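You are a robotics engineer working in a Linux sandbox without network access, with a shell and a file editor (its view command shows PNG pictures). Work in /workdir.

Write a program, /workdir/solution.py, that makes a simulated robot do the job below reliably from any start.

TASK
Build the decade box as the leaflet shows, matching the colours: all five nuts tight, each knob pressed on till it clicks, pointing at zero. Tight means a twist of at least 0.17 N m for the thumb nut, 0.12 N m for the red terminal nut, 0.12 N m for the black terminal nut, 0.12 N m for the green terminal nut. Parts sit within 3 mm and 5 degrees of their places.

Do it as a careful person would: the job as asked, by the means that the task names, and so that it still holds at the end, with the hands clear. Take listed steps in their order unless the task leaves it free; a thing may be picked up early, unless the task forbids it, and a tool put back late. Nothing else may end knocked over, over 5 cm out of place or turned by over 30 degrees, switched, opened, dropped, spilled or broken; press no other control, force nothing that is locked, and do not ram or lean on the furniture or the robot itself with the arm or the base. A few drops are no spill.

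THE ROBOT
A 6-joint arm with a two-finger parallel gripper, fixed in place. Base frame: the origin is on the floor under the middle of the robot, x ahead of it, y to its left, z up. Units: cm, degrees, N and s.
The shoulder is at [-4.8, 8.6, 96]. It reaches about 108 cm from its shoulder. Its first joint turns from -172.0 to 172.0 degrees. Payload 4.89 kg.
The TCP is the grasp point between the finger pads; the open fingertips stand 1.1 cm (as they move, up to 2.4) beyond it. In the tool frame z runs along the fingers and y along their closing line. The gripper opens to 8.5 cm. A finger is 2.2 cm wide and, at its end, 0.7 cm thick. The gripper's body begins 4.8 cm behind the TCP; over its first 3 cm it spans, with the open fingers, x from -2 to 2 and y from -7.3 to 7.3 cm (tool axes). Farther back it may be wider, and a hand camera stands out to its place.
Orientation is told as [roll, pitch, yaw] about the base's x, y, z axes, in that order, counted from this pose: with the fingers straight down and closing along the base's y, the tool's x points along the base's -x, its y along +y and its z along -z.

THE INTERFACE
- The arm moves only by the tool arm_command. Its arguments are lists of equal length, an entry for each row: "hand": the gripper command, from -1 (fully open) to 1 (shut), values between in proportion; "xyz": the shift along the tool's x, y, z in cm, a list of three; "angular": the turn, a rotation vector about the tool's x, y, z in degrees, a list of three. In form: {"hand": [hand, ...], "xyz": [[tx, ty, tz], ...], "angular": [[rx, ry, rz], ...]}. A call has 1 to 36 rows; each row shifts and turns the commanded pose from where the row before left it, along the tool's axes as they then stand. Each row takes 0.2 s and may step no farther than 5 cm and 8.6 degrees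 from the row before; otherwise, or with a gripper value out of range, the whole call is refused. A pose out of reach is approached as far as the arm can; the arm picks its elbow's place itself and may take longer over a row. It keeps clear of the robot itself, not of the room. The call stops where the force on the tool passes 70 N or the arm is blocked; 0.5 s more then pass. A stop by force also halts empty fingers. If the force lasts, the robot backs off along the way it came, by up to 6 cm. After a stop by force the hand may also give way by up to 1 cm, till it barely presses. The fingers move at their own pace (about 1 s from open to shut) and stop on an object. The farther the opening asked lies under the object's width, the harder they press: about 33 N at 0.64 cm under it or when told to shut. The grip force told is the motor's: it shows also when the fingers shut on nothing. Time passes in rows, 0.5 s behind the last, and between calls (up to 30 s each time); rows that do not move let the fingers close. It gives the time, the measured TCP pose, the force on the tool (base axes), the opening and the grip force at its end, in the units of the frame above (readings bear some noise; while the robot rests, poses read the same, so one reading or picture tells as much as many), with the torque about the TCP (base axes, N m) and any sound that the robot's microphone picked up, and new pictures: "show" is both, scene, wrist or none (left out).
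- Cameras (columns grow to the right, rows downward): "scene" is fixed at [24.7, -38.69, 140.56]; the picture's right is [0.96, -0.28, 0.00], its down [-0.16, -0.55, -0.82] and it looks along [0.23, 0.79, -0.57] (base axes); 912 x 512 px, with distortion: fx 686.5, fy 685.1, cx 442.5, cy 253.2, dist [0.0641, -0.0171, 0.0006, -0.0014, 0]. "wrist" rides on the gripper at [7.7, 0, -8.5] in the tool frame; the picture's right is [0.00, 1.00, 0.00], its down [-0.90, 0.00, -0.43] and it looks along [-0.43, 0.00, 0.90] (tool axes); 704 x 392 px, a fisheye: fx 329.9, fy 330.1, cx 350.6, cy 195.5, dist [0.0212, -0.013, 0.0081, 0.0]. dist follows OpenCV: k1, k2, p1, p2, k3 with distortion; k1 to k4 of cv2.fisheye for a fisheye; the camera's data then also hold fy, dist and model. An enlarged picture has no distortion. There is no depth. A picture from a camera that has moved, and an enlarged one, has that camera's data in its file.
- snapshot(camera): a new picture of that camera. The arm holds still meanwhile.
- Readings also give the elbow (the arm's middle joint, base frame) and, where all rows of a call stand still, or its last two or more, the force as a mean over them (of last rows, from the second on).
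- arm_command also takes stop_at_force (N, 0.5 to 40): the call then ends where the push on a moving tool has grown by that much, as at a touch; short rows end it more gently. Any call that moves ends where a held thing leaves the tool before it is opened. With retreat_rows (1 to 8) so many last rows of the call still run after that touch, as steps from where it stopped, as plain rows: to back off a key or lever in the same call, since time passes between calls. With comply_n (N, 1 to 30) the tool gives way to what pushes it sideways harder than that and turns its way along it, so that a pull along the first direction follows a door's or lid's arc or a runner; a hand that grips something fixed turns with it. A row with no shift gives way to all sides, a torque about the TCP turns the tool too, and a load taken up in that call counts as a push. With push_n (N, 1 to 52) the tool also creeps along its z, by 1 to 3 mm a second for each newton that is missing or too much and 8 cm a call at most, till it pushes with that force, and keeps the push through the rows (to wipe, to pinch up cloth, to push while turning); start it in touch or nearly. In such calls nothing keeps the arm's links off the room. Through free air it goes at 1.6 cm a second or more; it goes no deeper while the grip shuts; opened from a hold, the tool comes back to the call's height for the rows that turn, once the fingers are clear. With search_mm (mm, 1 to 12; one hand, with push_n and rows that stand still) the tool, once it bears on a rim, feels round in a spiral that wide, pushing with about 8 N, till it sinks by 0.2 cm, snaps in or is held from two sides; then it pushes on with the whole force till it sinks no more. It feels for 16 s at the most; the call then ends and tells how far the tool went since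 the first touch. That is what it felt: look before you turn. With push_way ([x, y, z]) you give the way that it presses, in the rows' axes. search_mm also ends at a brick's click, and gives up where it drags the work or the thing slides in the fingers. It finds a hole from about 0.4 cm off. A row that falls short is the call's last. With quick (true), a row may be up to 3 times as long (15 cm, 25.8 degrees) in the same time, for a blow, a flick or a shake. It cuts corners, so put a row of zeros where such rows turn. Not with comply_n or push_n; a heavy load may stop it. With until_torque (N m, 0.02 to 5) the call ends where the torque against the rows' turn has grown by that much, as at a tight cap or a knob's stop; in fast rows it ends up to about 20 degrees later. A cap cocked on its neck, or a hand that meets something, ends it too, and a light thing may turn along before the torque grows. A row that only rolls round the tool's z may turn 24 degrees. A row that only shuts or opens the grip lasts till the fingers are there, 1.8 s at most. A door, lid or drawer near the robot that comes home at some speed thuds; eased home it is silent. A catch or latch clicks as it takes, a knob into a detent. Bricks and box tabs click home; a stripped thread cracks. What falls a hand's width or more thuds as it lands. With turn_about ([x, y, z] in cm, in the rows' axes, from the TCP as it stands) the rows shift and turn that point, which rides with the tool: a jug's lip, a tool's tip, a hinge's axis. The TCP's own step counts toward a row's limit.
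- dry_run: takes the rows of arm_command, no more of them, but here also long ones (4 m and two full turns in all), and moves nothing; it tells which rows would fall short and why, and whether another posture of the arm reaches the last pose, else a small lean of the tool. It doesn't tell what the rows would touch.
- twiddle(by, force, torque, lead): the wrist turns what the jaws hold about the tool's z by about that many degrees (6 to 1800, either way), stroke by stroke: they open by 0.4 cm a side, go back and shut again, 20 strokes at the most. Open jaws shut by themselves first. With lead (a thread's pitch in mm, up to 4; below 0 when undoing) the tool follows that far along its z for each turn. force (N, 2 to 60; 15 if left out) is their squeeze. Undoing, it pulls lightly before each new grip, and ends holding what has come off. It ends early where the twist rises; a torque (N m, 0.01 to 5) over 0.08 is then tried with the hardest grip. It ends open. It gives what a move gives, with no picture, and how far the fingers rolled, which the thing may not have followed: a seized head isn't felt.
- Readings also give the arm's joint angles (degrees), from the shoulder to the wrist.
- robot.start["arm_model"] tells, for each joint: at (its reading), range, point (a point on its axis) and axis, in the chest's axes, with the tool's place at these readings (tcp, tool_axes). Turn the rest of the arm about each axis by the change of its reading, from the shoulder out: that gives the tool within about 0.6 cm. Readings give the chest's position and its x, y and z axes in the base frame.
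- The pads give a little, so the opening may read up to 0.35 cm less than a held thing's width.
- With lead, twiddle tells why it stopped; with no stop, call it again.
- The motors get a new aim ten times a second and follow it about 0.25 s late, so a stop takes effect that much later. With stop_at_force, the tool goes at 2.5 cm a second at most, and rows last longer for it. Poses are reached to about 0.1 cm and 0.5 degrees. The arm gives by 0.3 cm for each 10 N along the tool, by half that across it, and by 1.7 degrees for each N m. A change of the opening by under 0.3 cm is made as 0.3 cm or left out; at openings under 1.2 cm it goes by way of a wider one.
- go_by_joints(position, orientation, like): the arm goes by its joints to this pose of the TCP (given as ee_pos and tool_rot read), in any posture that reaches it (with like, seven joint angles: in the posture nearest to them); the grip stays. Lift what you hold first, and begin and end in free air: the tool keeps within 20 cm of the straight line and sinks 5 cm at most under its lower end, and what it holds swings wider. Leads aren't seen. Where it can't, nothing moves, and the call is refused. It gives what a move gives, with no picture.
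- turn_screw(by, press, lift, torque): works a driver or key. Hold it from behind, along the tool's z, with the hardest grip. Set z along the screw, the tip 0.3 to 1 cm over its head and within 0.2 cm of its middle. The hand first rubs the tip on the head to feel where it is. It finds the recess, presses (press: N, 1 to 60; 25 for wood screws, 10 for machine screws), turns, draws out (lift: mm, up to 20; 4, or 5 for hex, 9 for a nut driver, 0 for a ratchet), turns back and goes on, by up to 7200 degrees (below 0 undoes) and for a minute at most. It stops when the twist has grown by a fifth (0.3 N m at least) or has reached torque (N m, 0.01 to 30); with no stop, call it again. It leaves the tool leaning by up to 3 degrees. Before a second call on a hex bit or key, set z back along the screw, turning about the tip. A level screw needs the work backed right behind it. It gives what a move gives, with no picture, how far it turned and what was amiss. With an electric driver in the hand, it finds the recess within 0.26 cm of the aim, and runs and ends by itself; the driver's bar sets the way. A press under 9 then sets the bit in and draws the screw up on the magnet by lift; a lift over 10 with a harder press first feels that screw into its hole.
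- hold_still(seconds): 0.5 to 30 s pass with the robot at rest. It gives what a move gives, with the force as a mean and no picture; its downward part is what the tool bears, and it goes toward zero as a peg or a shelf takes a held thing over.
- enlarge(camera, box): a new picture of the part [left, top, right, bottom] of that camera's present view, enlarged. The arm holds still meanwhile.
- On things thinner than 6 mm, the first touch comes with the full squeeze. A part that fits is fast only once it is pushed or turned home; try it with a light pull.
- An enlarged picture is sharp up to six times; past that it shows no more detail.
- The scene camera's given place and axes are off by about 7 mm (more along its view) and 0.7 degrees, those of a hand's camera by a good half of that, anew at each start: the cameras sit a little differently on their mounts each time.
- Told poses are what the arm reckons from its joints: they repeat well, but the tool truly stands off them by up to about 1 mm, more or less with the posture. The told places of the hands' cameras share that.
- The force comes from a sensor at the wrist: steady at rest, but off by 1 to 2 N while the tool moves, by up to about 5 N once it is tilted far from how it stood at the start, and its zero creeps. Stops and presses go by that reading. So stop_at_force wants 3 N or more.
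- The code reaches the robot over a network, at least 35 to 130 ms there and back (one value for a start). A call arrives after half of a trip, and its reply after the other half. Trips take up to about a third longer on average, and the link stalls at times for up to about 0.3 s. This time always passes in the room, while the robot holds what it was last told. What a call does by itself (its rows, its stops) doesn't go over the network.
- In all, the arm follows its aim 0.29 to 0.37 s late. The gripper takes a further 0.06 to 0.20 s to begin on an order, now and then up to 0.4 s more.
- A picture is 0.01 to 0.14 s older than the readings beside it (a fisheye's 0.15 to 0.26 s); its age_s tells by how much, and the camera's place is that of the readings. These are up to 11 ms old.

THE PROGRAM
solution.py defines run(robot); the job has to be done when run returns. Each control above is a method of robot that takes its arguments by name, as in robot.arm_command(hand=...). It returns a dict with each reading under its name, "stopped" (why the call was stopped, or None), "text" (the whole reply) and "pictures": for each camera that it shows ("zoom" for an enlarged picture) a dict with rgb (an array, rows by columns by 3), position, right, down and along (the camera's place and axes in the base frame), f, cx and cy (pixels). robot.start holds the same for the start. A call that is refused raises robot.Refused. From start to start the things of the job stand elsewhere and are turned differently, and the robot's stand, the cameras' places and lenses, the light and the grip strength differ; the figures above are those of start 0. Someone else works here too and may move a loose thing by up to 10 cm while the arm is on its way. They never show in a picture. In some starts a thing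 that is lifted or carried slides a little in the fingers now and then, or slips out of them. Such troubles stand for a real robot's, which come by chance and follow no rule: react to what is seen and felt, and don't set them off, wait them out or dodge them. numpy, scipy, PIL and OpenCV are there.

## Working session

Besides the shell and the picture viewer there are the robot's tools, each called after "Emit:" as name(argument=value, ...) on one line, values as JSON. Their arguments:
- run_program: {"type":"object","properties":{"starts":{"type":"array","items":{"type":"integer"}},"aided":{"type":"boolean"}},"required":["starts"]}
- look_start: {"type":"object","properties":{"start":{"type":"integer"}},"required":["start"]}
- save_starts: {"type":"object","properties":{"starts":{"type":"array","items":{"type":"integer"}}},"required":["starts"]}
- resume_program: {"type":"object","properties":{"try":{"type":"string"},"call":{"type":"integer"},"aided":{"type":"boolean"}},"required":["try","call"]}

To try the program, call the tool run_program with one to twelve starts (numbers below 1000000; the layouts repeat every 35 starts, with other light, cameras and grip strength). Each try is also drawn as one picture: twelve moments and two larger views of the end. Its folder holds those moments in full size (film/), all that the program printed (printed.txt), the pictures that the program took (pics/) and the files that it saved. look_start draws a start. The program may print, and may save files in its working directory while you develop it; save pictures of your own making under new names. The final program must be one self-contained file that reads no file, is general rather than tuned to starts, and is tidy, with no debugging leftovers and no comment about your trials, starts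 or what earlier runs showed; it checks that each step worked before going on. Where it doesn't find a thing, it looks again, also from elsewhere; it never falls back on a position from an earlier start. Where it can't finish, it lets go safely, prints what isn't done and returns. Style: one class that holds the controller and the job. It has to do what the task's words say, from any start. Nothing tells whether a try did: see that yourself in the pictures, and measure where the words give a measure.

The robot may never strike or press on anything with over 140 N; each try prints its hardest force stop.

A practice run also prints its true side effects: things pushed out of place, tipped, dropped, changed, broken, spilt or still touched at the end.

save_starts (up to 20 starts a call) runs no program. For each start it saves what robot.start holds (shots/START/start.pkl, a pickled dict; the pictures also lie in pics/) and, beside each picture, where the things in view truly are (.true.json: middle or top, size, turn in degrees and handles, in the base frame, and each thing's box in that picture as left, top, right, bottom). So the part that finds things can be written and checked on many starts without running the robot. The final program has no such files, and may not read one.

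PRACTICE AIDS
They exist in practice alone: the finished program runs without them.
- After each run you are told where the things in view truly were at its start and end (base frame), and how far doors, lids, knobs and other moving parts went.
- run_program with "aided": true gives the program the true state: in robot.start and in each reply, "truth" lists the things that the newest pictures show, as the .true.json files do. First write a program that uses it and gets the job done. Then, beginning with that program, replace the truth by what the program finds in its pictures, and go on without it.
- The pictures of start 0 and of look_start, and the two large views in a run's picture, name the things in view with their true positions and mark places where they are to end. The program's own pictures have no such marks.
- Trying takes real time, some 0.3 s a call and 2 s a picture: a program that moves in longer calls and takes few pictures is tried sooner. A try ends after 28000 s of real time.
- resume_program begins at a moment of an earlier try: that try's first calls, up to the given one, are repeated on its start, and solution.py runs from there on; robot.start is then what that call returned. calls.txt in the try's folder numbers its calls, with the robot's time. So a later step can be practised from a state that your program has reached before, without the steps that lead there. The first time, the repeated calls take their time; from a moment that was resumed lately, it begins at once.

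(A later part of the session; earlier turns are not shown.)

```bash
cd /workdir && cat src/c_pictures.py src/d_finding.py
```

```text
# ---------------------------------------------------------------- pictures

LOOKS = ("bench", "red", "yellow", "green", "blue", "dark", "light", "grey")
LIKENESS = np.array([                                   # how well each look suits each paint
    [-1, 1, -1, -1, -1, 0.1, 0, 0.1],                   # red
    [-1, -1, 1, -1, -1, 0.1, 0, 0.1],                   # yellow
    [-1, -1, -1, 1, -1, 0.1, 0, 0.1],                   # green
    [-1, -1, -1, -1, 1, 0.1, 0, 0.1],                   # blue
    [-1, -1, 1, -1, -1, 0.1, 0, 0.1],                   # brass
    [-1, -0.5, -0.5, -0.5, -0.5, 1, 0, 0.5],            # black
    [-0.3, 0, 0, 0, 0, 1, -0.3, 0.3],                   # hole
    [-1, -0.3, -0.3, -0.3, -0.3, -0.5, 1, 0.5],         # white
    [-0.3, 0, 0, 0, 0, 0.5, 0.8, 0.8],                  # metal
    [-1, -1, -1, 1, -1, 0.3, -0.5, 0.3],                # board
    [-0.3, -1, -1, -0.5, -0.5, 1, -0.5, 0.3],           # steel
    [1, -1, -1, -1, -1, -1, -0.5, 0]])                  # bench


def classify(rgb):
    """The look of each pixel, once exposure and colour cast are evened out on the bench mat."""
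    rgb = cv2.GaussianBlur(rgb.astype(np.float32), (0, 0), 0.6) + 4
    r, g, b = np.moveaxis(rgb, 2, 0)
    bluish = (b > 1.12 * r) & (b < 1.7 * r) & (g > 1.04 * r) & (g > 60) & (g > 0.75 * b)
    ratio = rgb / (np.median(rgb[bluish], axis=0) if bluish.mean() > 0.03 else PAINTS["bench"])
    log_r, log_g, log_b = np.moveaxis(np.log(ratio), 2, 0)
    even = ratio * PAINTS["bench"]
    r, g, b = np.moveaxis(even, 2, 0)
    mat = (np.hypot(log_r - log_g, log_b - log_g) < 0.11) & (log_g > -0.45) & (log_g < 0.35)
    rules = [ndimage.binary_opening(mat, np.ones((3, 3))),
             (r > 1.3 * np.maximum(g, b) + 4) & (g - b < 0.35 * (r - b)),
             (np.minimum(r, g) > 1.3 * b + 5) & (r > 0.92 * g),
             g > 1.12 * np.maximum(r, b) + 3,
             (b > 1.27 * g + 5) & (b > 1.55 * r),
             even.max(axis=2) < 90,
             even.min(axis=2) > 145]
    return np.select(rules, range(len(rules)), LOOKS.index("grey")).astype(np.uint8)


def make_view(picture, mount, blinds=()):
    """A picture with its camera's pose, corrected for how the camera sits on its mount."""
    left, _, right = np.linalg.svd(np.array([picture["right"], picture["down"], picture["along"]]).T)
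    told = pose(picture["position"])
    told[:3, :3] = left @ right
    logs = np.log(cv2.GaussianBlur(picture["rgb"].astype(np.float32), (0, 0), 0.8) + 25)
    return SimpleNamespace(told=told, frame=told @ mount, logs=logs, looks=classify(picture["rgb"]),
                           focal=np.array([picture["f"], picture.get("fy", picture["f"])]),
                           centre=np.array([picture["cx"], picture["cy"]]), blinds=list(blinds),
                           fisheye=picture["dist"] if picture.get("model") == "fisheye" else None)


def project(view, points):
    local = apply(inverse(view.frame), points)
    flat = local[..., :2] / np.maximum(local[..., 2:], 1e-3)
    if view.fisheye is not None:
        r = np.maximum(length(flat), 1e-9)
        angle = np.arctan(r)
        flat *= (angle / r * np.polyval([*view.fisheye[::-1], 1], angle * angle))[..., None]
    return flat * view.focal + view.centre


def in_picture(view, pixels, margin=2):
    inside = ((pixels > margin) & (pixels < np.array(view.looks.shape[::-1]) - 1 - margin)).all(axis=-1)
    return inside if view.fisheye is None else inside & (length(pixels - view.centre) < 1.05 * view.focal[0])


def looks_at(view, pixels):
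    rows, columns = view.looks.shape
    cells = np.rint(np.clip(pixels, 0, (columns - 1, rows - 1))).astype(int)
    return view.looks[cells[..., 1], cells[..., 0]]


def shows(view, points, look):
    """Which of the points are seen against that look."""
    pixels = project(view, points)
    return in_picture(view, pixels) & (looks_at(view, pixels) == LOOKS.index(look))


def sample(image, pixels):
    """The image's values at a two-dimensional array of pixel positions."""
    pixels = pixels.astype(np.float32)
    return cv2.remap(image, pixels[..., 0], pixels[..., 1], cv2.INTER_LINEAR, borderMode=cv2.BORDER_REPLICATE)


def rays_to(view, points):
    rays = points - view.frame[:3, 3]
    return rays / length(rays)[..., None]


def visible_edges(view, shape, frame, others, spacing):
    """The shape's edge points that should show as a change of colour in this view."""
    eye = view.frame[:3, 3]
    local, tangents = outline(shape, apply(inverse(frame), eye), spacing)
    points = apply(frame, local)
    across = np.cross(rays_to(view, points), tangents @ frame[:3, :3].T)
    across /= np.maximum(length(across), 1e-9)[:, None]
    scene = [(shape, frame), *others]
    paint_a, paint_b = (cast(scene, eye, rays_to(view, points + step * across))[0] for step in (-0.012, 0.012))
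    in_sight = cast(scene, eye, rays_to(view, points), shrink=0.005)[1] > length(points - eye)
    change = PAINT_LOGS[paint_b] - PAINT_LOGS[paint_a]
    grey = change.mean(axis=1, keepdims=True)
    shiny = np.isin(np.stack([paint_a, paint_b]), PAINT_NAMES.index("metal")).any(axis=0)
    change -= grey * np.where(shiny, 1, np.where(length(change - grey) > 0.5, 0.85, 0))[:, None]
    hidden = np.isin(np.stack([paint_a, paint_b]), PAINT_NAMES.index("hand")).any(axis=0)
    keep = (length(change) > 0.45) & in_sight & ~hidden & in_picture(view, project(view, points), 6)
    normals = project(view, points + 0.01 * across) - project(view, points)
    return SimpleNamespace(view=view, local=local[keep], paints=np.stack([paint_a, paint_b], axis=1)[keep],
                           normals=normals[keep] / length(normals[keep])[:, None],
                           change=change[keep] / length(change[keep])[:, None])


def trace_edges(edges, frame, reach):
    """Looks within `reach` cm across each edge for the change of colour that is expected there."""
    view, points = edges.view, apply(frame, edges.local)
    edges.scale = length(points - view.frame[:3, 3]) / view.focal[0]
    pixels, span = project(view, points), reach / np.median(edges.scale) + 1.5
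    steps = np.arange(-span - 1.5, span + 1.6, 0.5)
    strips = sample(view.logs, pixels[:, None] + steps[:, None] * edges.normals[:, None])
    profile = np.einsum("nsc,nc->ns", strips, edges.change)
    rise, steps = profile[:, 6:] - profile[:, :-6], steps[3:-3]
    best = np.clip((rise * np.exp(-0.5 * (steps / span) ** 2)).argmax(axis=1), 1, len(steps) - 2)
    before, peak, after = (rise[np.arange(len(best)), best + i] for i in (-1, 0, 1))
    nudge = np.clip(0.5 * (before - after) / np.minimum(before - 2 * peak + after, -1e-6), -1, 1)
    edges.found = pixels + (steps[best] + 0.5 * nudge)[:, None] * edges.normals
    edges.clear = peak > 0.07


def edge_errors(edges, frame):
    misses = project(edges.view, apply(frame, edges.local)) - edges.found
    return (misses * edges.normals).sum(axis=1) * edges.scale


def fit(views, shape, guess, slack, others=(), reaches=(0.25, 0.12, 0.06, 0.04), spacing=0.1):
    """Refines a pose on the edges in the pictures.

    `slack` tells how far the guess may be off in x, y, z and in turns about these (the shape's axes).
    The result holds the pose and the share of the expected edges that were seen.
    """
    slack = np.array(slack, float)
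    free, change, result = slack > 0, np.zeros(6), SimpleNamespace(pose=guess, share=0.0, edges=[])

    def moved(values):
        change[free] = values
        return guess @ pose(change[:3], turn=change[3:])

    for reach in reaches:
        seen = [visible_edges(view, shape, result.pose, [*others, *view.blinds], spacing) for view in views]
        seen = [edges for edges in seen if len(edges.local) > 5]
        if not seen:
            return result
        for edges in seen:
            trace_edges(edges, result.pose, reach)
        soft = max(reach / 4, 0.012)

        def cost(values):
            errors = np.concatenate([edge_errors(e, moved(values))[e.clear] for e in seen]) / soft
            return np.concatenate([np.sign(errors) * np.sqrt(np.log1p(errors ** 2)), 3 * values / slack[free]])

        result.pose = moved(least_squares(cost, change[free], x_scale=slack[free], max_nfev=15).x)
    for edges in seen:
        edges.good = edges.clear & (abs(edge_errors(edges, result.pose)) < 0.03 + 0.7 * edges.scale)
    result.edges, result.share = seen, np.concatenate([edges.good for edges in seen]).mean()
    return result


def likeness(view, shape, frame, others, offsets):
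    """How much the view looks like the shape on the bench, from -1 to 1, at each offset of its pose.

    The result is None where too little of the shape would be in sight.
    """
    middle, radius = bounds(shape)
    centre, eye, step = apply(frame, middle), view.frame[:3, 3], (radius + 0.3) / (14 if radius < 5 else 40)
    if not in_picture(view, project(view, centre)):
        return None
    plane = np.linalg.svd([centre - eye])[2][1:]
    points = centre + grid(radius + 0.3, radius + 0.3, step)[..., :2] @ plane
    paint, depth = cast([(shape, frame)], eye, rays_to(view, points.reshape(-1, 3)))
    inside = np.isfinite(depth)
    near = (ndimage.distance_transform_edt(~inside.reshape(points.shape[:2])) <= max(1.5, 0.4 / step)).ravel()
    points, paint, depth, inside = points.reshape(-1, 3)[near], paint[near], depth[near], inside[near]
    pixels = project(view, points)
    cover = cast([*others, *view.blinds], eye, rays_to(view, points))[1]
    seen = in_picture(view, pixels) & np.where(inside, cover > depth, np.isinf(cover))
    if seen[inside].mean() < 0.6 or seen[~inside].mean() < 0.2:
        return None
    weights = seen * np.where(inside, 0.6 / seen[inside].sum(), 0.4 / seen[~inside].sum())
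    shifts = project(view, centre + offsets) - project(view, centre)
    return LIKENESS[paint, looks_at(view, pixels + shifts[:, None])] @ weights


def match(views, shape, frames, others, reach, step):
    """The best of these poses, shifted by up to `reach`, as (score, pose), on the views that agree best."""
    offsets, best = grid(reach, reach, step).reshape(-1, 3), (-1.0, frames[0])
    for frame in frames:
        scores = [likeness(view, shape, frame, others, offsets) for view in views]
        scores = [score for score in scores if score is not None]
        if scores:
            top = np.sort(scores, axis=0)[-4:]
            score = top.sum(axis=0) / max(len(top), min(len(views), 1.5))
            if score.max() > best[0]:
                best = score.max(), shifted(frame, offsets[score.argmax()])
    return best


# ---------------------------------------------------------------- finding the things

def find_plate(views, shape, centre, face, look, others=()):
    """The pose of the panel or the case, by its broad face that lies `face` above its origin, or None."""
    step, candidates = 0.5, []
    ground, cells = centre + grid(60, 60, step), grid(14, 14, step)
    for view in views:
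        filled = shows(view, ground + face * UP, look).astype(np.float32)
        bare = shows(view, ground + face * UP, "bench").astype(np.float32)
        scores = []
        for yaw in range(0, 180, 6):
            outside = (abs(apply(pose(yaw=-yaw), cells))[..., :2] - (10.8, 5.4)).max(axis=2)
            body, rim = outside < 0, (outside > 0.5) & (outside < 2.5)
            scores.append(cv2.filter2D(filled, -1, body / body.sum() - rim / rim.sum())
                          + cv2.filter2D(bare, -1, 0.3 * rim / rim.sum() - body / body.sum()))
        score, turn = np.max(scores, axis=0), 6 * np.argmax(scores, axis=0)
        candidates += [(score[cell], ground[cell], turn[cell]) for cell in peaks(score, 25, 0.3)[:2]]
    for _, place, yaw in sorted(candidates, key=lambda candidate: -candidate[0])[:5]:
        results = []
        for flip in (0, 180):
            frames = [pose(place, yaw + flip + change) for change in range(-6, 7, 3)]
            guess = match(views, shape, frames, others, 2.0, 0.5)[1]
            result = fit(views, shape, guess, (2, 2, 2, 0, 0, 6), others, (1.0, 0.6, 0.3, 0.15), 0.4)
            results.append((colours_agree(views, result.pose, shape), result.share, result.pose))
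        agreement, share, frame = max(results, key=lambda result: result[0])
        if agreement > 0.15 and share > 0.35:
            return frame
    return None


def colours_agree(views, frame, shape):
    """The share of the shape's red, yellow and blue marks that the best view shows in their places."""
    marks = [solid for solid in shape if PAINT_NAMES[solid.paint] in ("red", "yellow", "blue")]
    return max(np.mean([shows(view, apply(frame, mark.middle + mark.half * UP), PAINT_NAMES[mark.paint])
                        for mark in marks]) for view in views)


def standing(part, place, step):
    """The poses of a part that stands on its foot at this place, `step` degrees apart."""
    return [pose(place, yaw) for yaw in (range(0, 360, step) if part.keyed else [0])]


def identify(views, part, place, others):
    """How well the part, standing near this place, explains the views: (score up to 1, pose)."""
    score, frame = match(views, part.shape, standing(part, place, 30)[:3], others, 1.2, 0.2)
    if score < 0.42:
        return 0.0, frame
    score, frame = match(views, part.shape, standing(part, frame[:3, 3], 15), others, 0.2, 0.1)
    result = fit(views, part.shape, frame, (0.5, 0.5, 0, 0, 0, 8 * part.keyed), others, (0.3, 0.2), 0.25)
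    return (score + result.share) / 2, result.pose


def find_parts(views, ground, parts, others):
    """Sets the pose of each of these parts on the bench, or None where it isn't found."""
    step = length(ground[1, 0] - ground[0, 0])
    bare = np.max([shows(view, ground, "bench") for view in views], axis=0).astype(float)
    close, around = (ndimage.uniform_filter(bare, round(size / step)) for size in (1.5, 7))
    in_the_open = (close < 0.75) & (around > 0.35) & (gaps(others, ground + UP) > 0.8)
    for look in {part.look for part in parts}:
        alike, places = [part for part in parts if part.look == look], []
        spots = [shows(view, ground + 0.8 * UP, look).astype(float) for view in views]
        spots = [-ndimage.gaussian_laplace(spot, 0.9 / step) * (0.9 / step) ** 2 for spot in spots]
        votes = np.sort(spots, axis=0)[-4:].mean(axis=0) * in_the_open
        for cell in peaks(votes, round(3 / step), 0.1)[:20]:
            if all(length(ground[cell] - frame[:3, 3]) > 2.2 for found in places for score, frame in found if score):
                places.append([identify(views, part, ground[cell], others) for part in alike])
        scores = np.array([[score for score, _ in found] for found in places]).reshape(-1, len(alike))
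        for column, part in enumerate(alike):
            part.pose = None
            for row, found in enumerate(places):
                scores[row, column] -= 0.1 * sum(length(found[column][1][:3, 3] - at) < 1 for at in part.not_at)
        for row, column in zip(*linear_sum_assignment(np.maximum(scores - 0.4, 0), maximize=True)):
            if scores[row, column] > 0.4:
                alike[column].pose = places[row][column][1]


def sit_of_camera(views, panel):
    """How the camera sits on its mount, and the panel's true pose, from views of it from several sides."""
    shape = panel_shape()
    fits = [fit([view], shape, panel, (2, 2, 2, 3, 3, 3), (), (1.0, 0.6, 0.3, 0.12, 0.06, 0.04), 0.2)
            for view in views]
    seen = [result.edges[0] for result in fits if result.share > 0.6]
    if len(seen) < 3:
        raise RuntimeError("the panel wasn't seen clearly enough to calibrate the camera")

    def unpack(values):
        return pose(values[:3], turn=values[3:6]), panel @ pose(values[6:9], values[9])

    def cost(values):
        mount, frame = unpack(values)
        for edges in seen:
            edges.view.frame = edges.view.told @ mount
        return np.concatenate([*(edge_errors(edges, frame)[edges.good] / 0.03 for edges in seen), values[:6]])

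    return unpack(least_squares(cost, np.zeros(10), loss="soft_l1").x)


def map_obstacles(views, ground, known):
    """A map of the things that have no model: they may reach up to where some view sees the bench behind.

    Gives the distance from them for each cell at each level, and the cells that are bare bench.
    """
    step = length(ground[1, 0] - ground[0, 0])
    levels = np.arange(0, 20, step)
    heights, unseen = np.zeros(ground.shape[:2]), np.ones(ground.shape[:2], bool)
    for level in levels:
        unseen[unseen] = ~np.any([shows(view, ground[unseen] + level * UP, "bench") for view in views], axis=0)
        heights[unseen] = level + step
    bare = ndimage.binary_opening(heights == 0, iterations=3)
    before_the_bench = np.cumsum(bare, axis=0) == 0
    modelled = np.minimum(gaps(known, ground + 0.5 * UP), gaps(known, ground + 1.5 * UP)) < 1.0
    heights[before_the_bench | modelled] = 0
    solid = ndimage.grey_closing(heights, size=3)[..., None] > levels
    return step * (ndimage.distance_transform_edt(~solid) - ndimage.distance_transform_edt(solid) - 0.5 * ~solid), bare
```

```bash
cd /workdir && sed -n 1,290p src/e_builder.py
```

```text
# ---------------------------------------------------------------- the robot and the job

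BENCH_GUESS = 74.0          # only for the first look; the bench's height is then measured
MOST_STRETCH = 81.3         # from the shoulder to the wrist
MOST_ROLL = 162.0
CARRY_HEIGHT = 8.2          # of the lowest point of the hand or its load, over the bench
NUDGES = [(0, 0), (0.12, 0), (-0.12, 0), (0, 0.12), (0, -0.12)]


class DecadeBoxBuilder:
    def __init__(self, robot):
        self.robot = robot
        self.note(robot.start)
        self.aim, self.hand = self.tool.copy(), 8.5
        self.shoulder = np.add(robot.start["chest position"], robot.start["arm_model"]["point"][0])
        self.lens = make_view(robot.start["pictures"]["wrist"], np.eye(4))
        self.camera, self.mount = inverse(self.tool) @ self.lens.told, np.eye(4)
        self.parts = list_parts()
        self.panel = next(part for part in self.parts if part.kind == "panel")
        self.bench, self.case, self.rest, self.site = BENCH_GUESS, None, None, None
        self.ground = self.distances = self.bare = None
        self.load = self.held = None            # the part in the fingers, and its pose in the tool frame
        self.play = np.eye(4)                   # the case's pose as seen from the panel that lies on it

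    # ------------------------------------------------------------ moving

    def note(self, reply):
        self.reply, self.opening = reply, reply["gripper_width"]
        turn = Rotation.from_euler("xyz", reply["tool_rot"], degrees=True).as_rotvec(degrees=True)
        self.tool = pose(reply["ee_pos"], turn=turn) @ FINGERS_DOWN

    def posture(self, tool):
        """For a pose of the tool: how far the arm is stretched, its first joint and its last joint."""
        wrist = tool[:3, 3] - 24.2 * tool[:3, 2] - self.shoulder
        pan = bearing_of(wrist) - np.degrees(np.arcsin(min(1, 13.4 / length(wrist[:2]))))
        link = np.cross(heading(pan + 90), tool[:3, 2])
        link /= length(link)
        return SimpleNamespace(stretch=length(wrist + 10 * link - 13.4 * heading(pan + 90)), pan=pan,
                               roll=-bearing_of(link @ tool[:3, :3]))

    def reaches(self, tool, spare=0.0):
        posture = self.posture(tool)
        return posture.stretch < MOST_STRETCH - spare and abs(posture.roll) < MOST_ROLL

    def drawn_in(self, tool):
        """The pose, drawn towards the robot as far as it takes to reach it."""
        while self.posture(tool).stretch > MOST_STRETCH and length((tool[:3, 3] - self.shoulder)[:2]) > 30:
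            tool = shifted(tool, -0.1 * heading(bearing_of(tool[:3, 3] - self.shoulder)))
        return tool

    def path(self, start, goal, step=4.5, pivot=(0, 0, 0)):
        """Rows that take the tool's point `pivot` along a line, rolling the way that the last joint allows."""
        a, b = start @ pose(pivot), goal @ pose(pivot)
        swing = np.cross(a[:3, 2], b[:3, 2])
        swing *= np.degrees(np.arctan2(length(swing), a[:3, 2] @ b[:3, 2])) / max(length(swing), 1e-9)
        before, after = self.posture(start), self.posture(goal)
        twist = after.roll - before.roll - wrap(after.pan - before.pan)
        twist += wrap(yaw_of(inverse(pose(turn=swing) @ a) @ b) - twist)
        count = int(max(length(b[:3, 3] - a[:3, 3]) / step, length(swing) / 5, 0 if not any(pivot) else abs(twist) / 6)) + 1
        spin = twist - np.clip(twist, -6.5 * count, 6.5 * count)
        shares = [(i / count, float(i > count // 2)) for i in range(1, count + 1)]
        spins = int(np.ceil(abs(spin) / 22))
        shares[count // 2:count // 2] = [(count // 2 / count, i / spins) for i in range(1, spins + 1)]
        rows = []
        for along, spun in shares:
            row = pose(turn=swing * along) @ a @ pose(yaw=(twist - spin) * along + spin * spun)
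            row[:3, 3] = a[:3, 3] + along * (b[:3, 3] - a[:3, 3])
            rows.append(row @ inverse(pose(pivot)))
        return rows

    def send(self, rows, hands=None, **options):
        """Runs the rows, which are poses of the tool. Tells whether a touch or a twist ended them early."""
        hands = [float(1 - opening / 4.25) for opening in hands or [self.hand] * len(rows)]
        for first in range(0, len(rows), 36):
            batch, last = rows[first:first + 36], first + 36 >= len(rows)
            steps = [inverse(a) @ b for a, b in zip([self.aim, *batch], batch)]
            self.note(self.robot.arm_command(
                hand=hands[first:first + 36], xyz=[step[:3, 3].round(5).tolist() for step in steps],
                angular=[turn_of(step).round(5).tolist() for step in steps],
                **{name: value for name, value in options.items() if last or name != "show"}))
            stopped = self.reply["stopped"] or ""
            if "on the row's line" in stopped and length(batch[-1][:3, 3] - self.aim[:3, 3]) > 0.01:
                way = batch[-1][:3, 3] - self.aim[:3, 3]
                self.aim = shifted(batch[-1], way * ((self.tool - batch[-1])[:3, 3] @ way) / (way @ way))
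            else:
                self.aim = self.tool.copy() if stopped else batch[-1]
            if self.load and self.opening < self.load.width / 3:
                lost, self.load = self.load, None
                raise RuntimeError(f"the {lost.name} slipped out of the fingers")
            if stopped and "asked" not in stopped:
                raise RuntimeError(f"the arm stopped {stopped}")
            if stopped:
                return True
        return False

    def move(self, goal, step=4.5, still=0, **options):
        return self.send(self.path(self.aim, goal, step) + [goal] * still, **options)

    def grip(self, opening):
        self.hand = opening
        self.send([self.aim])

    def trim(self, share):
        """Takes part of the miss between the aim and the measured pose as the aim's own error."""
        miss = inverse(self.aim) @ self.tool
        self.aim = self.aim @ pose(share * miss[:3, 3], turn=share * turn_of(miss))

    def settle(self, goal):
        """Brings the held part to rest as near to its place at this tool pose as the joints allow."""
        for _ in range(4):
            above = shifted(goal, 0.3 * UP)
            self.send(self.path(self.aim, above, 1.5) + [above] + self.path(above, goal, 0.11))
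            miss = inverse(goal @ self.held) @ self.tool @ self.held
            if length(miss[:2, 3]) < 0.04 and abs(miss[2, 3]) < 0.1 and length(turn_of(miss)) < 0.4:
                return
            self.trim(0.6)

    def body(self):
        """Points that fill the hand and its load, in the tool frame."""
        load = [apply(self.held, fill(self.load.shape))] if self.load else []
        return np.concatenate([hand_points(max(self.opening, self.hand)), *load])

    def raised(self, tool, height=CARRY_HEIGHT):
        """The pose, lifted until the hand and its load are at least this high over the bench."""
        lowest = apply(tool, self.body())[:, 2].min()
        return self.drawn_in(shifted(tool, max(0, self.bench + height - lowest) * UP))

    def travel(self, goal, **options):
        """Goes up, across at the lowest height that is clear of everything, and down to the goal."""
        pivot = tuple(self.held[:3, 3]) if self.load is self.panel else (0, 0, 0)
        body = self.body()
        for height in (CARRY_HEIGHT, 10.5, 13, 16):
            start, end = self.raised(self.aim, height), self.raised(goal, height)
            across = self.path(start, end, 3 if self.load else 4.5, pivot)
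            points = np.concatenate([apply(row, body) for row in self.path(start, end, 1.5, pivot)])
            if self.room(points[points[:, 2] < self.bench + 15], self.load).min(initial=9) > 0.7:
                break
        self.send(self.path(self.aim, start, 2) + [start] + across + self.path(end, goal, 2) + [goal], **options)
        self.trim(0.3)

    # ------------------------------------------------------------ what stands where

    def place_of(self, part, height):
        return self.case @ pose([*part.seat, height])

    def scene(self, but=None):
        """The things that have a model, as (shape, pose)."""
        things = [(case_shape(), self.case)] if self.case is not None else []
        if self.panel.placed:
            things = [([block("steel", (11, 5.6), 0, RIM)], self.case),
                      ([block("brass", (7, 4.5), 0, PANEL_REST)], self.rest)]
        for part in self.parts:
            if part is not but and part.placed:
                things.append((part.shape, self.place_of(part, part.home)))
            elif part is not but and part.pose is not None:
                things.append((part.shape, part.pose))
        return things

    def room(self, points, but=None):
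        """How far each point is from the nearest thing, the bench apart."""
        gap = gaps(self.scene(but), points)
        if self.distances is not None:
            step = length(self.ground[1, 0] - self.ground[0, 0])
            cells = apply(inverse(self.site), points) / step + [*(np.array(self.bare.shape) - 1) / 2, 0]
            mapped = ndimage.map_coordinates(self.distances, np.moveaxis(cells, -1, 0), order=1, mode="nearest")
            gap = np.minimum(gap, np.where(cells[..., 2] < self.distances.shape[2], mapped, np.inf))
        return gap

    def crowding(self, tool, opening, but):
        """What it costs to put the hand there: nothing with room to spare, 1 or more where it would touch."""
        points = apply(tool, hand_points(opening))
        squeeze = np.maximum(1.2 - self.room(points, but), 0)
        on_the_bench = (points[:, 2] < self.bench + 0.1) | ((points[:, 2] < self.bench + 1.5) & (
            length(points - tool[:3, 3]) > 5))
        return squeeze.max() ** 3 + 3 * (squeeze ** 2).mean() + 100 * on_the_bench.any()

    # ------------------------------------------------------------ looking

    def view_of(self, picture):
        return make_view(picture, self.mount, [(finger_shape(self.opening), self.tool)])

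    def look_from(self, place, yaw):
        """A whole wrist picture from high over this place."""
        tool = self.drawn_in(pose([*place[:2], self.bench + 30], yaw) @ FINGERS_DOWN)
        self.hand = 8.5
        self.travel(tool, show="wrist")
        return self.view_of(self.reply["pictures"]["wrist"])

    def zoom(self, points):
        """An enlarged wrist picture that holds these points."""
        self.lens.frame = self.tool @ self.camera @ self.mount
        pixels, size = project(self.lens, points), np.array(self.lens.looks.shape[::-1])
        low, high = np.clip(pixels.min(axis=0), 0, size - 30), np.clip(pixels.max(axis=0), 30, size)
        reply = self.robot.enlarge(camera="wrist", box=[int(value) for value in (*low, *high)])
        return self.view_of(reply["pictures"]["zoom"])

    def zoom_on(self, shape, frame, margin):
        points = fill(shape)
        return self.zoom(apply(frame, points[:, None] + margin * np.r_[np.eye(3), -np.eye(3)]).reshape(-1, 3))

    def find_panel(self):
        """Looks where the scene camera points, then further round the robot, until the panel is seen."""
        camera = self.robot.start["pictures"]["scene"]
        eye, along = np.array(camera["position"]), np.array(camera["along"])
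        spot = eye + along * (self.bench - eye[2]) / along[2] - self.shoulder
        for change in (0, 25, -25, 50, -50, 75, -75):
            way = bearing_of(spot) + change
            place = self.shoulder + np.clip(length(spot[:2]) - 12, 45, 75) * heading(way)
            view = self.look_from(place, way)
            level = np.array([*place[:2], self.bench + PANEL_REST])
            self.panel.pose = find_plate([view], self.panel.shape, level, 0.2, "light")
            if self.panel.pose is not None:
                return
        raise RuntimeError("the dial panel wasn't found")

    def calibrate(self):
        """Measures the camera's mount and the bench's height on the panel, from four sides."""
        middle, views = self.panel.pose[:3, 3], []
        for swing, tilt, distance in ((0, 0, 38), (-100, -15, 27), (0, 20, 23), (100, -15, 27)):
            tool = pose(yaw=bearing_of(middle - self.shoulder) + swing, turn=(0, tilt, 0)) @ FINGERS_DOWN
            camera = tool @ self.camera @ pose(turn=(14, 0, 0))
            self.travel(self.drawn_in(shifted(tool, middle - distance * camera[:3, 2] - camera[:3, 3])))
            views.append(self.zoom_on(self.panel.shape[:1], self.panel.pose, 1.5))
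        self.mount, self.panel.pose = sit_of_camera(views, self.panel.pose)
        self.bench = self.panel.pose[2, 3] - PANEL_REST
        outward = yaw_of(self.panel.pose) + 90
        outward += 180 * (abs(wrap(outward - bearing_of(middle - self.shoulder))) > 90)
        self.site = pose([*self.panel.pose[:2, 3], self.bench], outward) @ pose([12, 0, 0])
        self.ground = apply(self.site, grid(42, 58, 0.5))

    def survey(self, wide=False):
        """Looks over the bench from six places: finds the case, the panel and the loose parts, maps the rest."""
        stations = [(-17, 24), (4, 24), (4, 0), (4, -24), (-17, -24), (-17, 0)]
        if wide:
            stations = [(-24, 36), (-6, 40), (8, 14), (8, -14), (-6, -40), (-24, -36), (-24, -12), (-24, 12)]
        views = [self.look_from(apply(self.site, [x, y, 0]), yaw_of(self.site)) for x, y in stations]
        level = self.site[:3, 3]
        panel = find_plate(views, self.panel.shape, level + UP * (RIM if self.panel.placed else PANEL_REST), 0.2, "light")
        case = panel if self.panel.placed else find_plate(views, case_shape(), level, BOARD_TOP, "green")
        if panel is None or case is None:
            raise RuntimeError("the case or the panel wasn't found")
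        self.case = pose([*case[:2, 3], self.bench], yaw_of(case))
        if not self.panel.placed:
            self.panel.pose = pose([*panel[:2, 3], self.bench + PANEL_REST], yaw_of(panel))
        plates = [([block("steel", (11, 5.6), 0, RIM)], self.case), (self.panel.shape[:1], panel)]
        loose = [part for part in self.parts if not part.placed and part is not self.panel]
        find_parts(views, self.ground, loose, plates)
        self.distances, self.bare = map_obstacles(views, self.ground, [*plates, *self.scene()])

    def measure_case(self):
        """Measures the case afresh from where the hand is: by its inside, or by the panel and the posts."""
        load = [(self.load.shape, self.tool @ self.held)] if self.load else []
        on_top = self.panel.placed
        others = load + [(part.shape, self.place_of(part, part.home)) for part in self.parts
                         if part.placed and part is not self.panel and (part.kind == "deck") != on_top]
        lid = pose([0, 0, RIM])
        shape, guess = (self.panel.shape, self.case @ inverse(self.play) @ lid) if on_top else (case_shape(), self.case)
        view = self.zoom_on([block("steel", (10, 5), 0 if not on_top else RIM, RIM)], self.case, 0.5)
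        result = fit([view], shape, guess, (1, 1, 0, 0, 0, 3), others, (0.6, 0.3, 0.12, 0.06, 0.04), 0.2)
        if result.share < 0.5:
            raise RuntimeError("the case isn't where it was")
        self.case = result.pose
        if on_top:
            box = result.pose @ inverse(lid)
            bare = [part.seat for part in self.parts if part.kind == "terminal nut" and not part.placed]
            posts = [disc("brass", 0.24, 5.8, POST_TOP - 0.1, at) for at in bare]
            if posts:
                found = fit([self.zoom_on(posts, box, 1)], posts, box, (0.2, 0.2, 0, 0, 0, 0),
                            [(shape, result.pose), *others], (0.15, 0.08, 0.04), 0.05)
                if found.share > 0.5 and length((found.pose - box)[:3, 3]) < 0.2:
                    self.play = inverse(box) @ found.pose
            self.case = box @ self.play

    def measure_loose(self, part):
        """Measures a loose part from close by, with the hand over it."""
        others = self.scene(part)
        view = self.zoom_on(part.shape, part.pose, 1.2)
        guess = part.pose
        if part is not self.panel:
            guess = match([view], part.shape, standing(part, guess[:3, 3], 10), others, 0.8, 0.1)[1]
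        result = fit([view], part.shape, guess, (1, 1, 0, 0, 0, 8 * part.keyed), others, (0.4, 0.2, 0.1, 0.05, 0.04),
                     0.2 if part is self.panel else 0.1)
        if result.share < 0.55:
            part.not_at.append(part.pose[:3, 3])
            raise RuntimeError(f"the {part.name} isn't where it was")
        part.pose = result.pose

    def measure_load(self):
        """Measures how the part lies in the fingers now."""
        part, guess = self.load, self.tool @ self.held
```

```bash
cd /workdir && sed -n 290,545p src/e_builder.py; cat dev/debug.py dev/t3.py dev/mk.sh dev/build.sh
```

```text
        part, guess = self.load, self.tool @ self.held
        view = self.zoom_on(part.shape, guess, 0.5)
        spacing, spin = (0.2, 3) if part is self.panel else (0.07, 8 * (part.kind == "knob"))
        steady = fit([view], part.shape, guess, (0.3, 0.3, 0, 0, 0, spin), (), (0.15, 0.08, 0.04), spacing)
        slid = fit([view], part.shape, guess, (1, 1, 1, 10, 10, 5 * part.keyed), (), (0.6, 0.3, 0.15, 0.08, 0.04), spacing)
        best = slid if slid.share > steady.share + (0 if part is self.panel else 0.12) else steady
        if best.share < 0.5:
            raise RuntimeError(f"the {part.name} has shifted in the fingers")
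        self.held = inverse(self.tool) @ best.pose

    # ------------------------------------------------------------ picking up and putting down

    def grasp_on(self, part, yaw, tilt):
        """The tool's pose for a grip on a small part, leaning by `tilt` about the closing line."""
        lean = np.sin(np.radians(tilt))
        tips = pose([0.8 * lean, 0, part.grip + 1.1 * abs(lean)], turn=(0, -tilt, 0))
        return pose(part.pose[:3, 3], yaw) @ tips @ FINGERS_DOWN @ pose([0, 0, -fingertip(part.width)])

    def seating(self, part, held):
        """The cheapest way to hold the part at its place in the case: (cost, the part's pose there)."""
        place = self.place_of(part, part.stops)
        options = [(np.inf, place)]
        for spin in [0] if part.keyed else range(0, 360, 30):
            tool = place @ pose(yaw=spin) @ inverse(held)
            if self.reaches(tool):
                turning = abs(self.posture(tool).roll - self.posture(self.aim).roll)
                options.append((self.crowding(tool, part.width + 0.7, part) + turning / 2000, place @ pose(yaw=spin)))
        return min(options, key=lambda option: option[0])

    def plan_grasp(self, part):
        """The best grip: upright and fit for seating the part if there is room, else leaning."""
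        options = []
        if part is self.panel:
            grasps = [part.pose @ pose([x, 0.6, part.grip + fingertip(part.width)], yaw) @ FINGERS_DOWN
                      for x, _ in HANDLES for yaw in (90, -90)]
        else:
            grasps = [self.grasp_on(part, yaw, tilt) for tilt in (0, -15, 15, -30, 30, -40, -50)
                      for yaw in range(0, 360, 15)]
        for tool in grasps:
            lean = tilt_of(tool @ FINGERS_DOWN)
            cost = (lean > 1) * (0.7 + lean / 200) + abs(self.posture(tool).roll - self.posture(self.aim).roll) / 2000
            if self.reaches(tool, 0.5) and all(cost < other for other, _ in options):
                cost += self.crowding(tool, part.width + 1.2, part)
                if part.keyed and lean < 1:
                    cost += min(self.seating(part, inverse(tool) @ part.pose)[0], 1.0 if part is not self.panel else np.inf)
                options.append((cost, tool))
        cost, tool = min(options, key=lambda option: option[0], default=(np.inf, None))
        if cost > 50:
            raise RuntimeError(f"the {part.name} is out of reach")
        return tool

    def pick(self, part):
        if part.pose is None:
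            raise RuntimeError(f"the {part.name} wasn't found")
        self.hand = part.width + 1.2
        grasp = self.plan_grasp(part)
        for _ in range(3):
            self.travel(self.raised(grasp))
            self.measure_loose(part)
            before, grasp = grasp, self.plan_grasp(part)
            if length(turn_of(inverse(before) @ grasp)) < 20:
                break
        else:
            self.travel(self.raised(grasp))
        above = shifted(grasp, (2.5 if part is self.panel else 1.6) * UP)
        if self.send(self.path(self.aim, self.raised(grasp)) + self.path(self.raised(grasp), above, 0.5), stop_at_force=6):
            raise RuntimeError(f"the hand met something on its way to the {part.name}")
        self.trim(0.8)
        if self.move(grasp, 0.3, stop_at_force=6):
            raise RuntimeError(f"the fingers met something beside the {part.name}")
        self.grip(0)
        if abs(self.opening - part.width) > 0.25:
            self.grip(part.width + 1.2)
            raise RuntimeError(f"the fingers didn't close on the {part.name}")
        self.load, self.held = part, inverse(self.tool) @ part.pose
        self.held[1, 3] *= part is self.panel
        self.rest, part.pose = part.pose if part is self.panel else self.rest, None

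    def release(self):
        """Opens the fingers a little and lifts them clear."""
        width, self.load = self.opening, None
        self.grip(width + 0.7)
        self.move(self.raised(self.aim), 1.5, still=2)

    def free_place(self):
        """A pose on bare bench for the held part, near by, with room for the hand and in easy reach."""
        here = self.tool @ self.held
        step = length(self.ground[1, 0] - self.ground[0, 0])
        room = np.minimum(step * ndimage.distance_transform_edt(self.bare), gaps(self.scene(), self.ground + 0.5 * UP, 6))
        away = length((self.ground - self.shoulder)[..., :2])
        score = 8 * np.minimum(room, 5) - length(self.ground - here[:3, 3]) * 0.5 + 100
        options = []
        for cell in peaks(score * (away > 42) * (away < 86), 9, 0)[:8]:
            for yaw in range(0, 360, 20):
                place = pose(self.ground[cell], yaw)
                tool = place @ inverse(self.held)
                if self.reaches(tool, 1):
                    turning = abs(self.posture(tool).roll - self.posture(self.aim).roll)
                    options.append((self.crowding(tool, self.load.width + 0.7, None) + turning / 2000 - score[cell] / 40, place))
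        if not options:
            raise RuntimeError(f"there is no place for the {self.load.name}")
        return min(options, key=lambda option: option[0])[1]

    def put_down(self):
        """Stands the held part on the bench, or lays the panel back on its rest."""
        part = self.load
        place = self.rest if part is self.panel else self.free_place()
        tool = place @ inverse(self.held)
        self.travel(self.raised(tool))
        self.move(shifted(tool, 1.5 * UP), 0.5, stop_at_force=6) or self.move(shifted(tool, -UP), 0.15, stop_at_force=3)
        part.pose = place
        self.release()

    # ------------------------------------------------------------ the steps

    def fetch(self, part):
        """Ends holding the part with upright fingers. One that needs a leaning grip is first stood nearer."""
        for _ in range(3):
            self.pick(part)
            if tilt_of(self.held @ FINGERS_DOWN) < 5 and self.seating(part, self.held)[0] < 1.2:
                return
            self.put_down()
        raise RuntimeError(f"no grip on the {part.name} lets it be put in its place")

    def lower_onto(self, part):
        """Lowers the held part onto its pin or into its seat, and checks by the depth that it went on."""
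        spin = inverse(self.place_of(part, part.stops)) @ self.seating(part, self.held)[1]

        def tool_at(height, nudge=(0, 0)):
            return self.place_of(part, height) @ spin @ inverse(self.held) @ pose([*nudge, 0])

        for _ in range(2):
            self.travel(self.raised(tool_at(part.meets, (0, 0) if part is self.panel else (-2, 0))))
            if part is not self.panel:
                self.measure_case()
            self.measure_load()
            self.move(self.raised(tool_at(part.meets)))
            for nudge in NUDGES:
                self.settle(tool_at(part.meets + 0.25, nudge))
                self.move(tool_at(part.stops - 0.4, nudge), 0.12, stop_at_force=3.5)
                foot = (inverse(self.case) @ self.tool @ self.held)[2, 3]
                if foot < part.stops + min(0.25, 0.45 * (part.meets - part.stops)):
                    return
        raise RuntimeError(f"the {part.name} wouldn't go onto its place")

    def run_down(self, part):
        """Spins the nut down its thread in long strokes, till it bears."""
        axis, self.load = self.tool @ self.held, None
        self.hand = part.width + 0.7
        tool = pose(axis[:3, 3], yaw_of(self.tool)) @ pose([0, 0, part.grip + fingertip(part.width)]) @ FINGERS_DOWN
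        self.grip(self.hand)
        self.move(tool, 0.1, still=1)
        turned = 0.0
        while turned < 3000:
            self.trim(0.5 * (turned == 0))
            back = -MOST_ROLL - self.posture(self.aim).roll
            sag = (self.tool - tool)[2, 3] + turned / 360 * PITCH - self.reply["ft_force"][2] / 29
            start = shifted(self.aim, -np.clip(0.7 * sag, -0.2, 0.2) * UP)
            rows = [start @ pose(yaw=back * i / 14) for i in range(15)]
            self.send([self.aim, *rows, rows[-1]], [self.hand] * 16 + [0])
            before = self.posture(self.tool).roll
            bears = self.send([self.aim @ pose(yaw=2 * MOST_ROLL * i / 14) for i in range(1, 15)], [0] * 14,
                              until_torque=0.08)
            turned += self.posture(self.tool).roll - before
            if abs(self.opening - part.width) > 0.25:
                part.placed = False
                raise RuntimeError(f"the {part.name} came off its thread")
            if bears:
                return

    def tighten(self, part):
        """Twists the nut till the wrist feels well over the torque that counts as tight."""
        for margin in (1.45, 1.3, 1.15, 1.1):
            self.note(self.robot.twiddle(by=360, force=15, torque=round(part.tight * margin, 3), lead=10 * PITCH))
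            self.aim, self.hand = self.tool.copy(), self.opening
            if "rose to the torque asked" in (self.reply["stopped"] or ""):
                return
        raise RuntimeError(f"the {part.name} didn't come tight")

    def press(self, part):
        """Presses the knob till it clicks: in the grip, and failing that with the shut fingers on its cap."""
        for depth in (1.1, 0.3):
            self.move(shifted(self.aim, -depth * UP), 0.1, still=2)
            if self.reply.get("heard"):
                self.move(shifted(self.tool, 0.05 * UP), 0.3)
                return
        self.move(shifted(self.tool, 0.05 * UP), 0.3)
        self.release()
        self.grip(0)
        cap = pose(self.place_of(part, part.home + 1.75 + fingertip(0))[:3, 3], yaw_of(self.aim)) @ FINGERS_DOWN
        self.move(shifted(cap, 0.5 * UP), 0.3)
        self.move(shifted(cap, -1.8 * UP), 0.1, stop_at_force=32)
        if not self.reply.get("heard"):
            raise RuntimeError(f"the {part.name} didn't click")

    def confirm(self, part):
        """Checks by eye that the part sits at its place."""
        self.measure_case()
        if part is not self.panel:
            place = self.place_of(part, part.home)
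            result = fit([self.zoom_on(part.shape, place, 0.8)], part.shape, place,
                         (0.3, 0.3, 0.3, 0, 0, 8 * part.keyed), self.scene(part))
            miss = inverse(place) @ result.pose
            if result.share < 0.4 or length(miss[:3, 3]) > 0.3 or abs(yaw_of(miss)) > 5:
                raise RuntimeError(f"the {part.name} isn't seen at its place")

    def install(self, part):
        if not part.placed:
            if part is self.panel:
                grasp = self.plan_grasp(part)
                self.travel(self.raised(self.place_of(part, part.home) @ inverse(part.pose) @ grasp))
                self.measure_case()
            self.fetch(part)
            self.lower_onto(part)
            part.placed = True
            if part.kind == "knob":
                self.press(part)
            elif part.kind.endswith("nut"):
                self.run_down(part)
                self.tighten(part)
            self.release()
        self.confirm(part)
        part.done = True

    def clear_hand(self):
        """Puts down what is held and lifts the hand clear."""
        if self.load:
            self.put_down()
        self.release()

    def build(self):
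        try:
            self.find_panel()
            self.calibrate()
            self.survey()
            for part in self.parts:
                for attempt in range(5):
                    try:
                        if attempt:
                            self.clear_hand()
                            self.survey(wide=attempt % 2 == 0)
                        self.install(part)
                        break
                    except (RuntimeError, self.robot.Refused) as trouble:
                        print(f"Trouble: {trouble}.")
                else:
                    break
        finally:
            self.clear_hand()
            self.move(self.raised(self.aim, 16))
        missing = [part.name for part in self.parts if not part.done]
        print("Not done: " + ", ".join(missing) + "." if missing else "The decade box is built.")


def run(robot):
    DecadeBoxBuilder(robot).build()


# ---- development wrapper
import pickle, time
np.set_printoptions(precision=3, suppress=True, linewidth=190)
_LOG = []; _S = SimpleNamespace(b=None, truth=None, tag='')
def _state(b):
    return dict(tool=b.tool, opening=b.opening, mount=b.mount, case=b.case, held=b.held, load=b.load and b.load.name, bench=b.bench, time=b.reply['time'], play=b.play,
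                parts=[(p.name, p.pose, p.placed) for p in b.parts])
def _true(*names):
    for t in _S.truth or []:
        if all(n in t['name'] for n in names): print('      TRUE', t['name'], t['centre'], t['yaw'], t['tilt'], t['foot_top_z'])
class _Robot:
    def __init__(s, robot): s._r = robot; s.start = robot.start; s.Refused = robot.Refused; s.n = 0
    def __getattr__(s, name):
        def call(**k):
            r = getattr(s._r, name)(**k); s.n += 1
            if r.get('truth'): _S.truth = r['truth']
            if 'ee_pos' in r and (r['stopped'] or r.get('heard') or name != 'arm_command'):
                print('    #%d' % s.n, name, 't', r['time'], r['ee_pos'], r['tool_rot'], 'F', r['ft_force'], 'Tz', r['torque'][2], 'w', r['gripper_width'], 'g', r['grip_force'], r.get('heard', ''), r.get('fingers rolled', ''), (r['stopped'] or '')[:150].replace("; the commanded pose now lies on the row's line, as far along as the tool got", ''))
            return r
        return call
_fit = fit
def fit(views, shape, guess, slack, *a, **k):
    r = _fit(views, shape, guess, slack, *a, **k)
    if _S.tag.startswith(('measure', 'confirm')):
        d = inverse(guess) @ r.pose; print('      fit', _S.tag, len(_LOG) - 1, d[:3, 3], turn_of(d).round(2), 'share %.2f' % r.share, sum(len(e.local) for e in r.edges))
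    return r
def _wrap(name):
    f = getattr(DecadeBoxBuilder, name)
    def g(b, *a, **k):
        old, _S.tag = _S.tag, name; part = a[0] if a and hasattr(a[0], 'kind') else None; t0 = time.time()
        if name in ('install', 'pick', 'lower_onto', 'put_down', 'survey', 'run_down', 'press'): print(' ' * (name != 'install') * 2 + name, part.name if part else '', 't', b.reply['time'], '#%d' % b.robot.n, flush=True)
        try: r = f(b, *a, **k)
        finally: _S.tag = old
        if name == 'calibrate': print('mount', b.mount[:3, 3], turn_of(b.mount), 'bench', b.bench)
        if name == 'survey': print('   case', b.case[:3, 3], yaw_of(b.case), [(p.name, None if p.pose is None else p.pose[:2, 3].round(1).tolist()) for p in b.parts if not p.placed])
        if name == 'plan_grasp': print('    grasp', r[:3, 3], 'yaw %.0f lean %.0f' % (yaw_of(r), tilt_of(r @ FINGERS_DOWN)), 'crowd %.2f' % b.crowding(r, part.width + 1.2, part), 'stretch %.1f roll %.0f' % (b.posture(r).stretch, b.posture(r).roll), '%.1fs' % (time.time() - t0))
        if name == 'pick': print('    held', b.held[:3, 3], 'w', b.opening, 'g', b.reply['grip_force'])
        if name == 'settle': m = inverse(a[0] @ b.held) @ b.tool @ b.held; print('    settled', m[:3, 3], turn_of(m).round(2), 't', b.reply['time'])
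        if name == 'lower_onto': print('    foot', (inverse(b.place_of(part, 0)) @ b.tool @ b.held)[:3, 3])
        if name in ('measure_loose', 'confirm') and part is not b.panel: _true(*part.name.replace('brass', '').split())
        if name == 'measure_load': _true(*b.load.name.replace('brass', '').replace('white', '').split()); print('      think', apply(b.tool @ b.held, bounds(b.load.shape)[0]), 'yaw %.1f tilt %.1f' % (yaw_of(b.tool @ b.held), tilt_of(b.tool @ b.held)))
        return r
    setattr(DecadeBoxBuilder, name, g)
for _n in ('install', 'pick', 'lower_onto', 'put_down', 'survey', 'run_down', 'press', 'calibrate', 'plan_grasp', 'settle', 'measure_loose', 'measure_load', 'measure_case', 'confirm', 'find_panel'):
    _wrap(_n)
_view_of = DecadeBoxBuilder.view_of
def _logged(b, picture):
    q = dict(picture); q['rgb'] = cv2.imencode('.png', picture['rgb'])[1]; _LOG.append((_S.tag, q, _state(b), _S.truth)); return _view_of(b, picture)
DecadeBoxBuilder.view_of = _logged
def run(robot):
    b = DecadeBoxBuilder(_Robot(robot))
    b.parts = b.parts if LIMIT is None else b.parts
    if LIMIT is not None:
        inner = b.install
        def limited(part):
            if [p is part for p in b.parts].index(True) >= LIMIT: raise KeyboardInterrupt
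            inner(part)
        b.install = limited
    try: b.build()
    except KeyboardInterrupt: print('limit reached')
    finally: pickle.dump(_LOG, open('log.pkl', 'wb'))
# kinematic stand-in robot that replays the survey pictures; checks rows and planning
import sys,pickle
sys.path.insert(0,'/workdir'); sys.path.insert(0,'/workdir/dev')
from lib import *
import time
np.set_printoptions(precision=2,suppress=True,linewidth=170)
def tool_of(r):
    R=np.eye(4); R[:3,:3]=Rotation.from_euler('xyz',r['tool_rot'],degrees=True).as_matrix(); return shifted(R@FINGERS_DOWN,r['ee_pos'])
class Fake:
    Refused=KeyError
    def __init__(s,k): s.start=pickle.load(open(f'shots/{k}/start.pkl','rb')); s.T=tool_of(s.start); s.t=0; s.w=8.5; s.worst=[0,0]
    def arm_command(s,hand,xyz,angular,**o):
        assert len(hand)==len(xyz)<=36
        for h,x,a in zip(hand,xyz,angular):
            pure=length(x)<1e-4 and length(a[:2])<1e-4
            assert length(x)<=5 and length(a)<=(24 if pure else 8.6),(x,a)
            s.T=s.T@pose(x,turn=a); s.t+=0.2; p=s.b.posture(s.T); s.worst=[max(s.worst[0],p.stretch),max(s.worst[1],abs(p.roll))]
        s.t+=0.5; s.w=max((1-hand[-1])*4.25,s.width if hand[-1]==1 else 0)
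        return dict(stopped=None,time=s.t,ee_pos=s.T[:3,3],tool_rot=Rotation.from_matrix((s.T@FINGERS_DOWN)[:3,:3]).as_euler('xyz',degrees=True),gripper_width=s.w,ft_force=[0,0,0],heard='snap')
for k in sys.argv[1:]:
    L=pickle.load(open(f'runs/016_start{k}/log.pkl','rb')); r=Fake(k); b=DecadeBoxBuilder(r); r.b=b
    V=[make_view(p,np.eye(4),[(finger_shape(x['gripper_width']),tool_of(x))]) for tag,p,x,t in L]
    b.panel.pose=find_plate(V[1:2],panel_shape(),np.array([*L[1][2]['ee_pos'][:2],75.4]),0.2,'light')
    it=iter(V[8:]); b.zoom=lambda p: next(it); b.calibrate()
    for v in V: v.frame=v.told@b.mount
    it=iter(V[2:8]); b.look_from=lambda *a: next(it); t0=time.time(); b.survey(); print('survey',time.time()-t0,'t',r.t)
    for n in('measure_case','measure_load','measure_loose','confirm','tighten'): setattr(b,n,lambda *a:None)
    pg=b.plan_grasp
    def plan(part):
        t0=time.time(); g=pg(part); plan.last='[yaw %.0f lean %.0f crowd %.2f %.1fs]'%(yaw_of(g),tilt_of(g@FINGERS_DOWN),b.crowding(g,part.width+1.2,part),time.time()-t0)
        if plan.last[:20] not in plan.all: plan.all+=plan.last
        return g
    b.plan_grasp=plan
    for p in b.parts:
        r.width=p.width; t=r.t; plan.all=''; at=None if p.pose is None else p.pose[:2,3]; t0=time.time()
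        try: b.install(p)
        except RuntimeError as e: print('  TROUBLE',e); b.load=None
        print(' ',p.name,at,plan.all,'%.0f s'%(r.t-t),'cpu %.1f'%(time.time()-t0))
    print('worst',r.worst,r.t)
#!/bin/sh
cd /workdir; dev/build.sh; cat dev/lib.py dev/debug.py > solution.py; echo "LIMIT = ${1:-None}" >> solution.py; python3 -c "import ast;ast.parse(open('solution.py').read())"
#!/bin/sh
cd /workdir; cat src/[a-z]_*.py > ${1:-dev/lib.py}
```

```bash
cd /workdir && dev/mk.sh 5 && time python3 dev/t3.py 4
```

```text
survey 18.90878176689148 t 11.599999999999994
  red deck [79.96 66.92] [yaw 180 lean 30 crowd 0.00 0.0s][yaw 90 lean 0 crowd 0.00 0.1s] 42 s cpu 0.7
  yellow deck [54.79 68.18] [yaw 105 lean 0 crowd 0.00 0.1s] 19 s cpu 0.3
  TROUBLE the green deck is out of reach
  green deck [80.43 75.61]  0 s cpu 0.0
  blue deck [53.23 75.3 ] [yaw 180 lean 0 crowd 0.00 0.1s] 20 s cpu 0.3
  white panel [53.26 50.4 ] [yaw 178 lean 0 crowd 0.00 0.0s] 23 s cpu 0.2
  brass thumb nut [69.32 33.83] [yaw 165 lean 0 crowd 0.00 0.1s] 93 s cpu 0.3
  TROUBLE no grip on the brass thumb nut lets it be put in its place
  brass thumb nut [81.56 41.17] [yaw -0 lean 15 crowd 0.00 0.1s] 60 s cpu 1.6
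  red collar [60.27 29.42] [yaw -0 lean 0 crowd 0.00 0.0s] 22 s cpu 0.2
  black collar [75.63 25.91] [yaw -0 lean 0 crowd 0.00 0.0s] 22 s cpu 0.2
  green collar [79.56 21.75] [yaw -0 lean 0 crowd 0.00 0.0s] 22 s cpu 0.2
  red terminal nut [50.04 31.73] [yaw 15 lean 0 crowd 0.00 0.0s] 92 s cpu 0.2
  black terminal nut [64.07 38.4 ] [yaw -120 lean 0 crowd 0.00 0.0s] 91 s cpu 0.3
  green terminal nut [54.51 31.23] [yaw -135 lean 0 crowd 0.00 0.0s] 92 s cpu 0.2
  red knob [60.94 74.25] [yaw -105 lean 15 crowd 0.00 0.0s][yaw 60 lean 0 crowd 0.00 0.1s][yaw 90 lean 0 crowd 0.00 0.1s] 49 s cpu 0.9
  yellow knob [71.78 70.94] [yaw -105 lean 15 crowd 0.00 0.0s][yaw -105 lean 0 crowd 0.00 0.1s] 45 s cpu 0.8
  green knob [43.78 73.1 ] [yaw -90 lean 0 crowd 0.00 0.1s] 26 s cpu 0.4
  blue knob [67.47 82.22] [yaw -165 lean 50 crowd 5.02 0.0s][yaw 180 lean 0 crowd 0.00 0.1s] 51 s cpu 0.7
worst [np.float64(80.85904028226084), np.float64(162.000063218732)] 781.7000000000318
real	0m28.555s
user	0m28.583s
sys	0m0.260s
```

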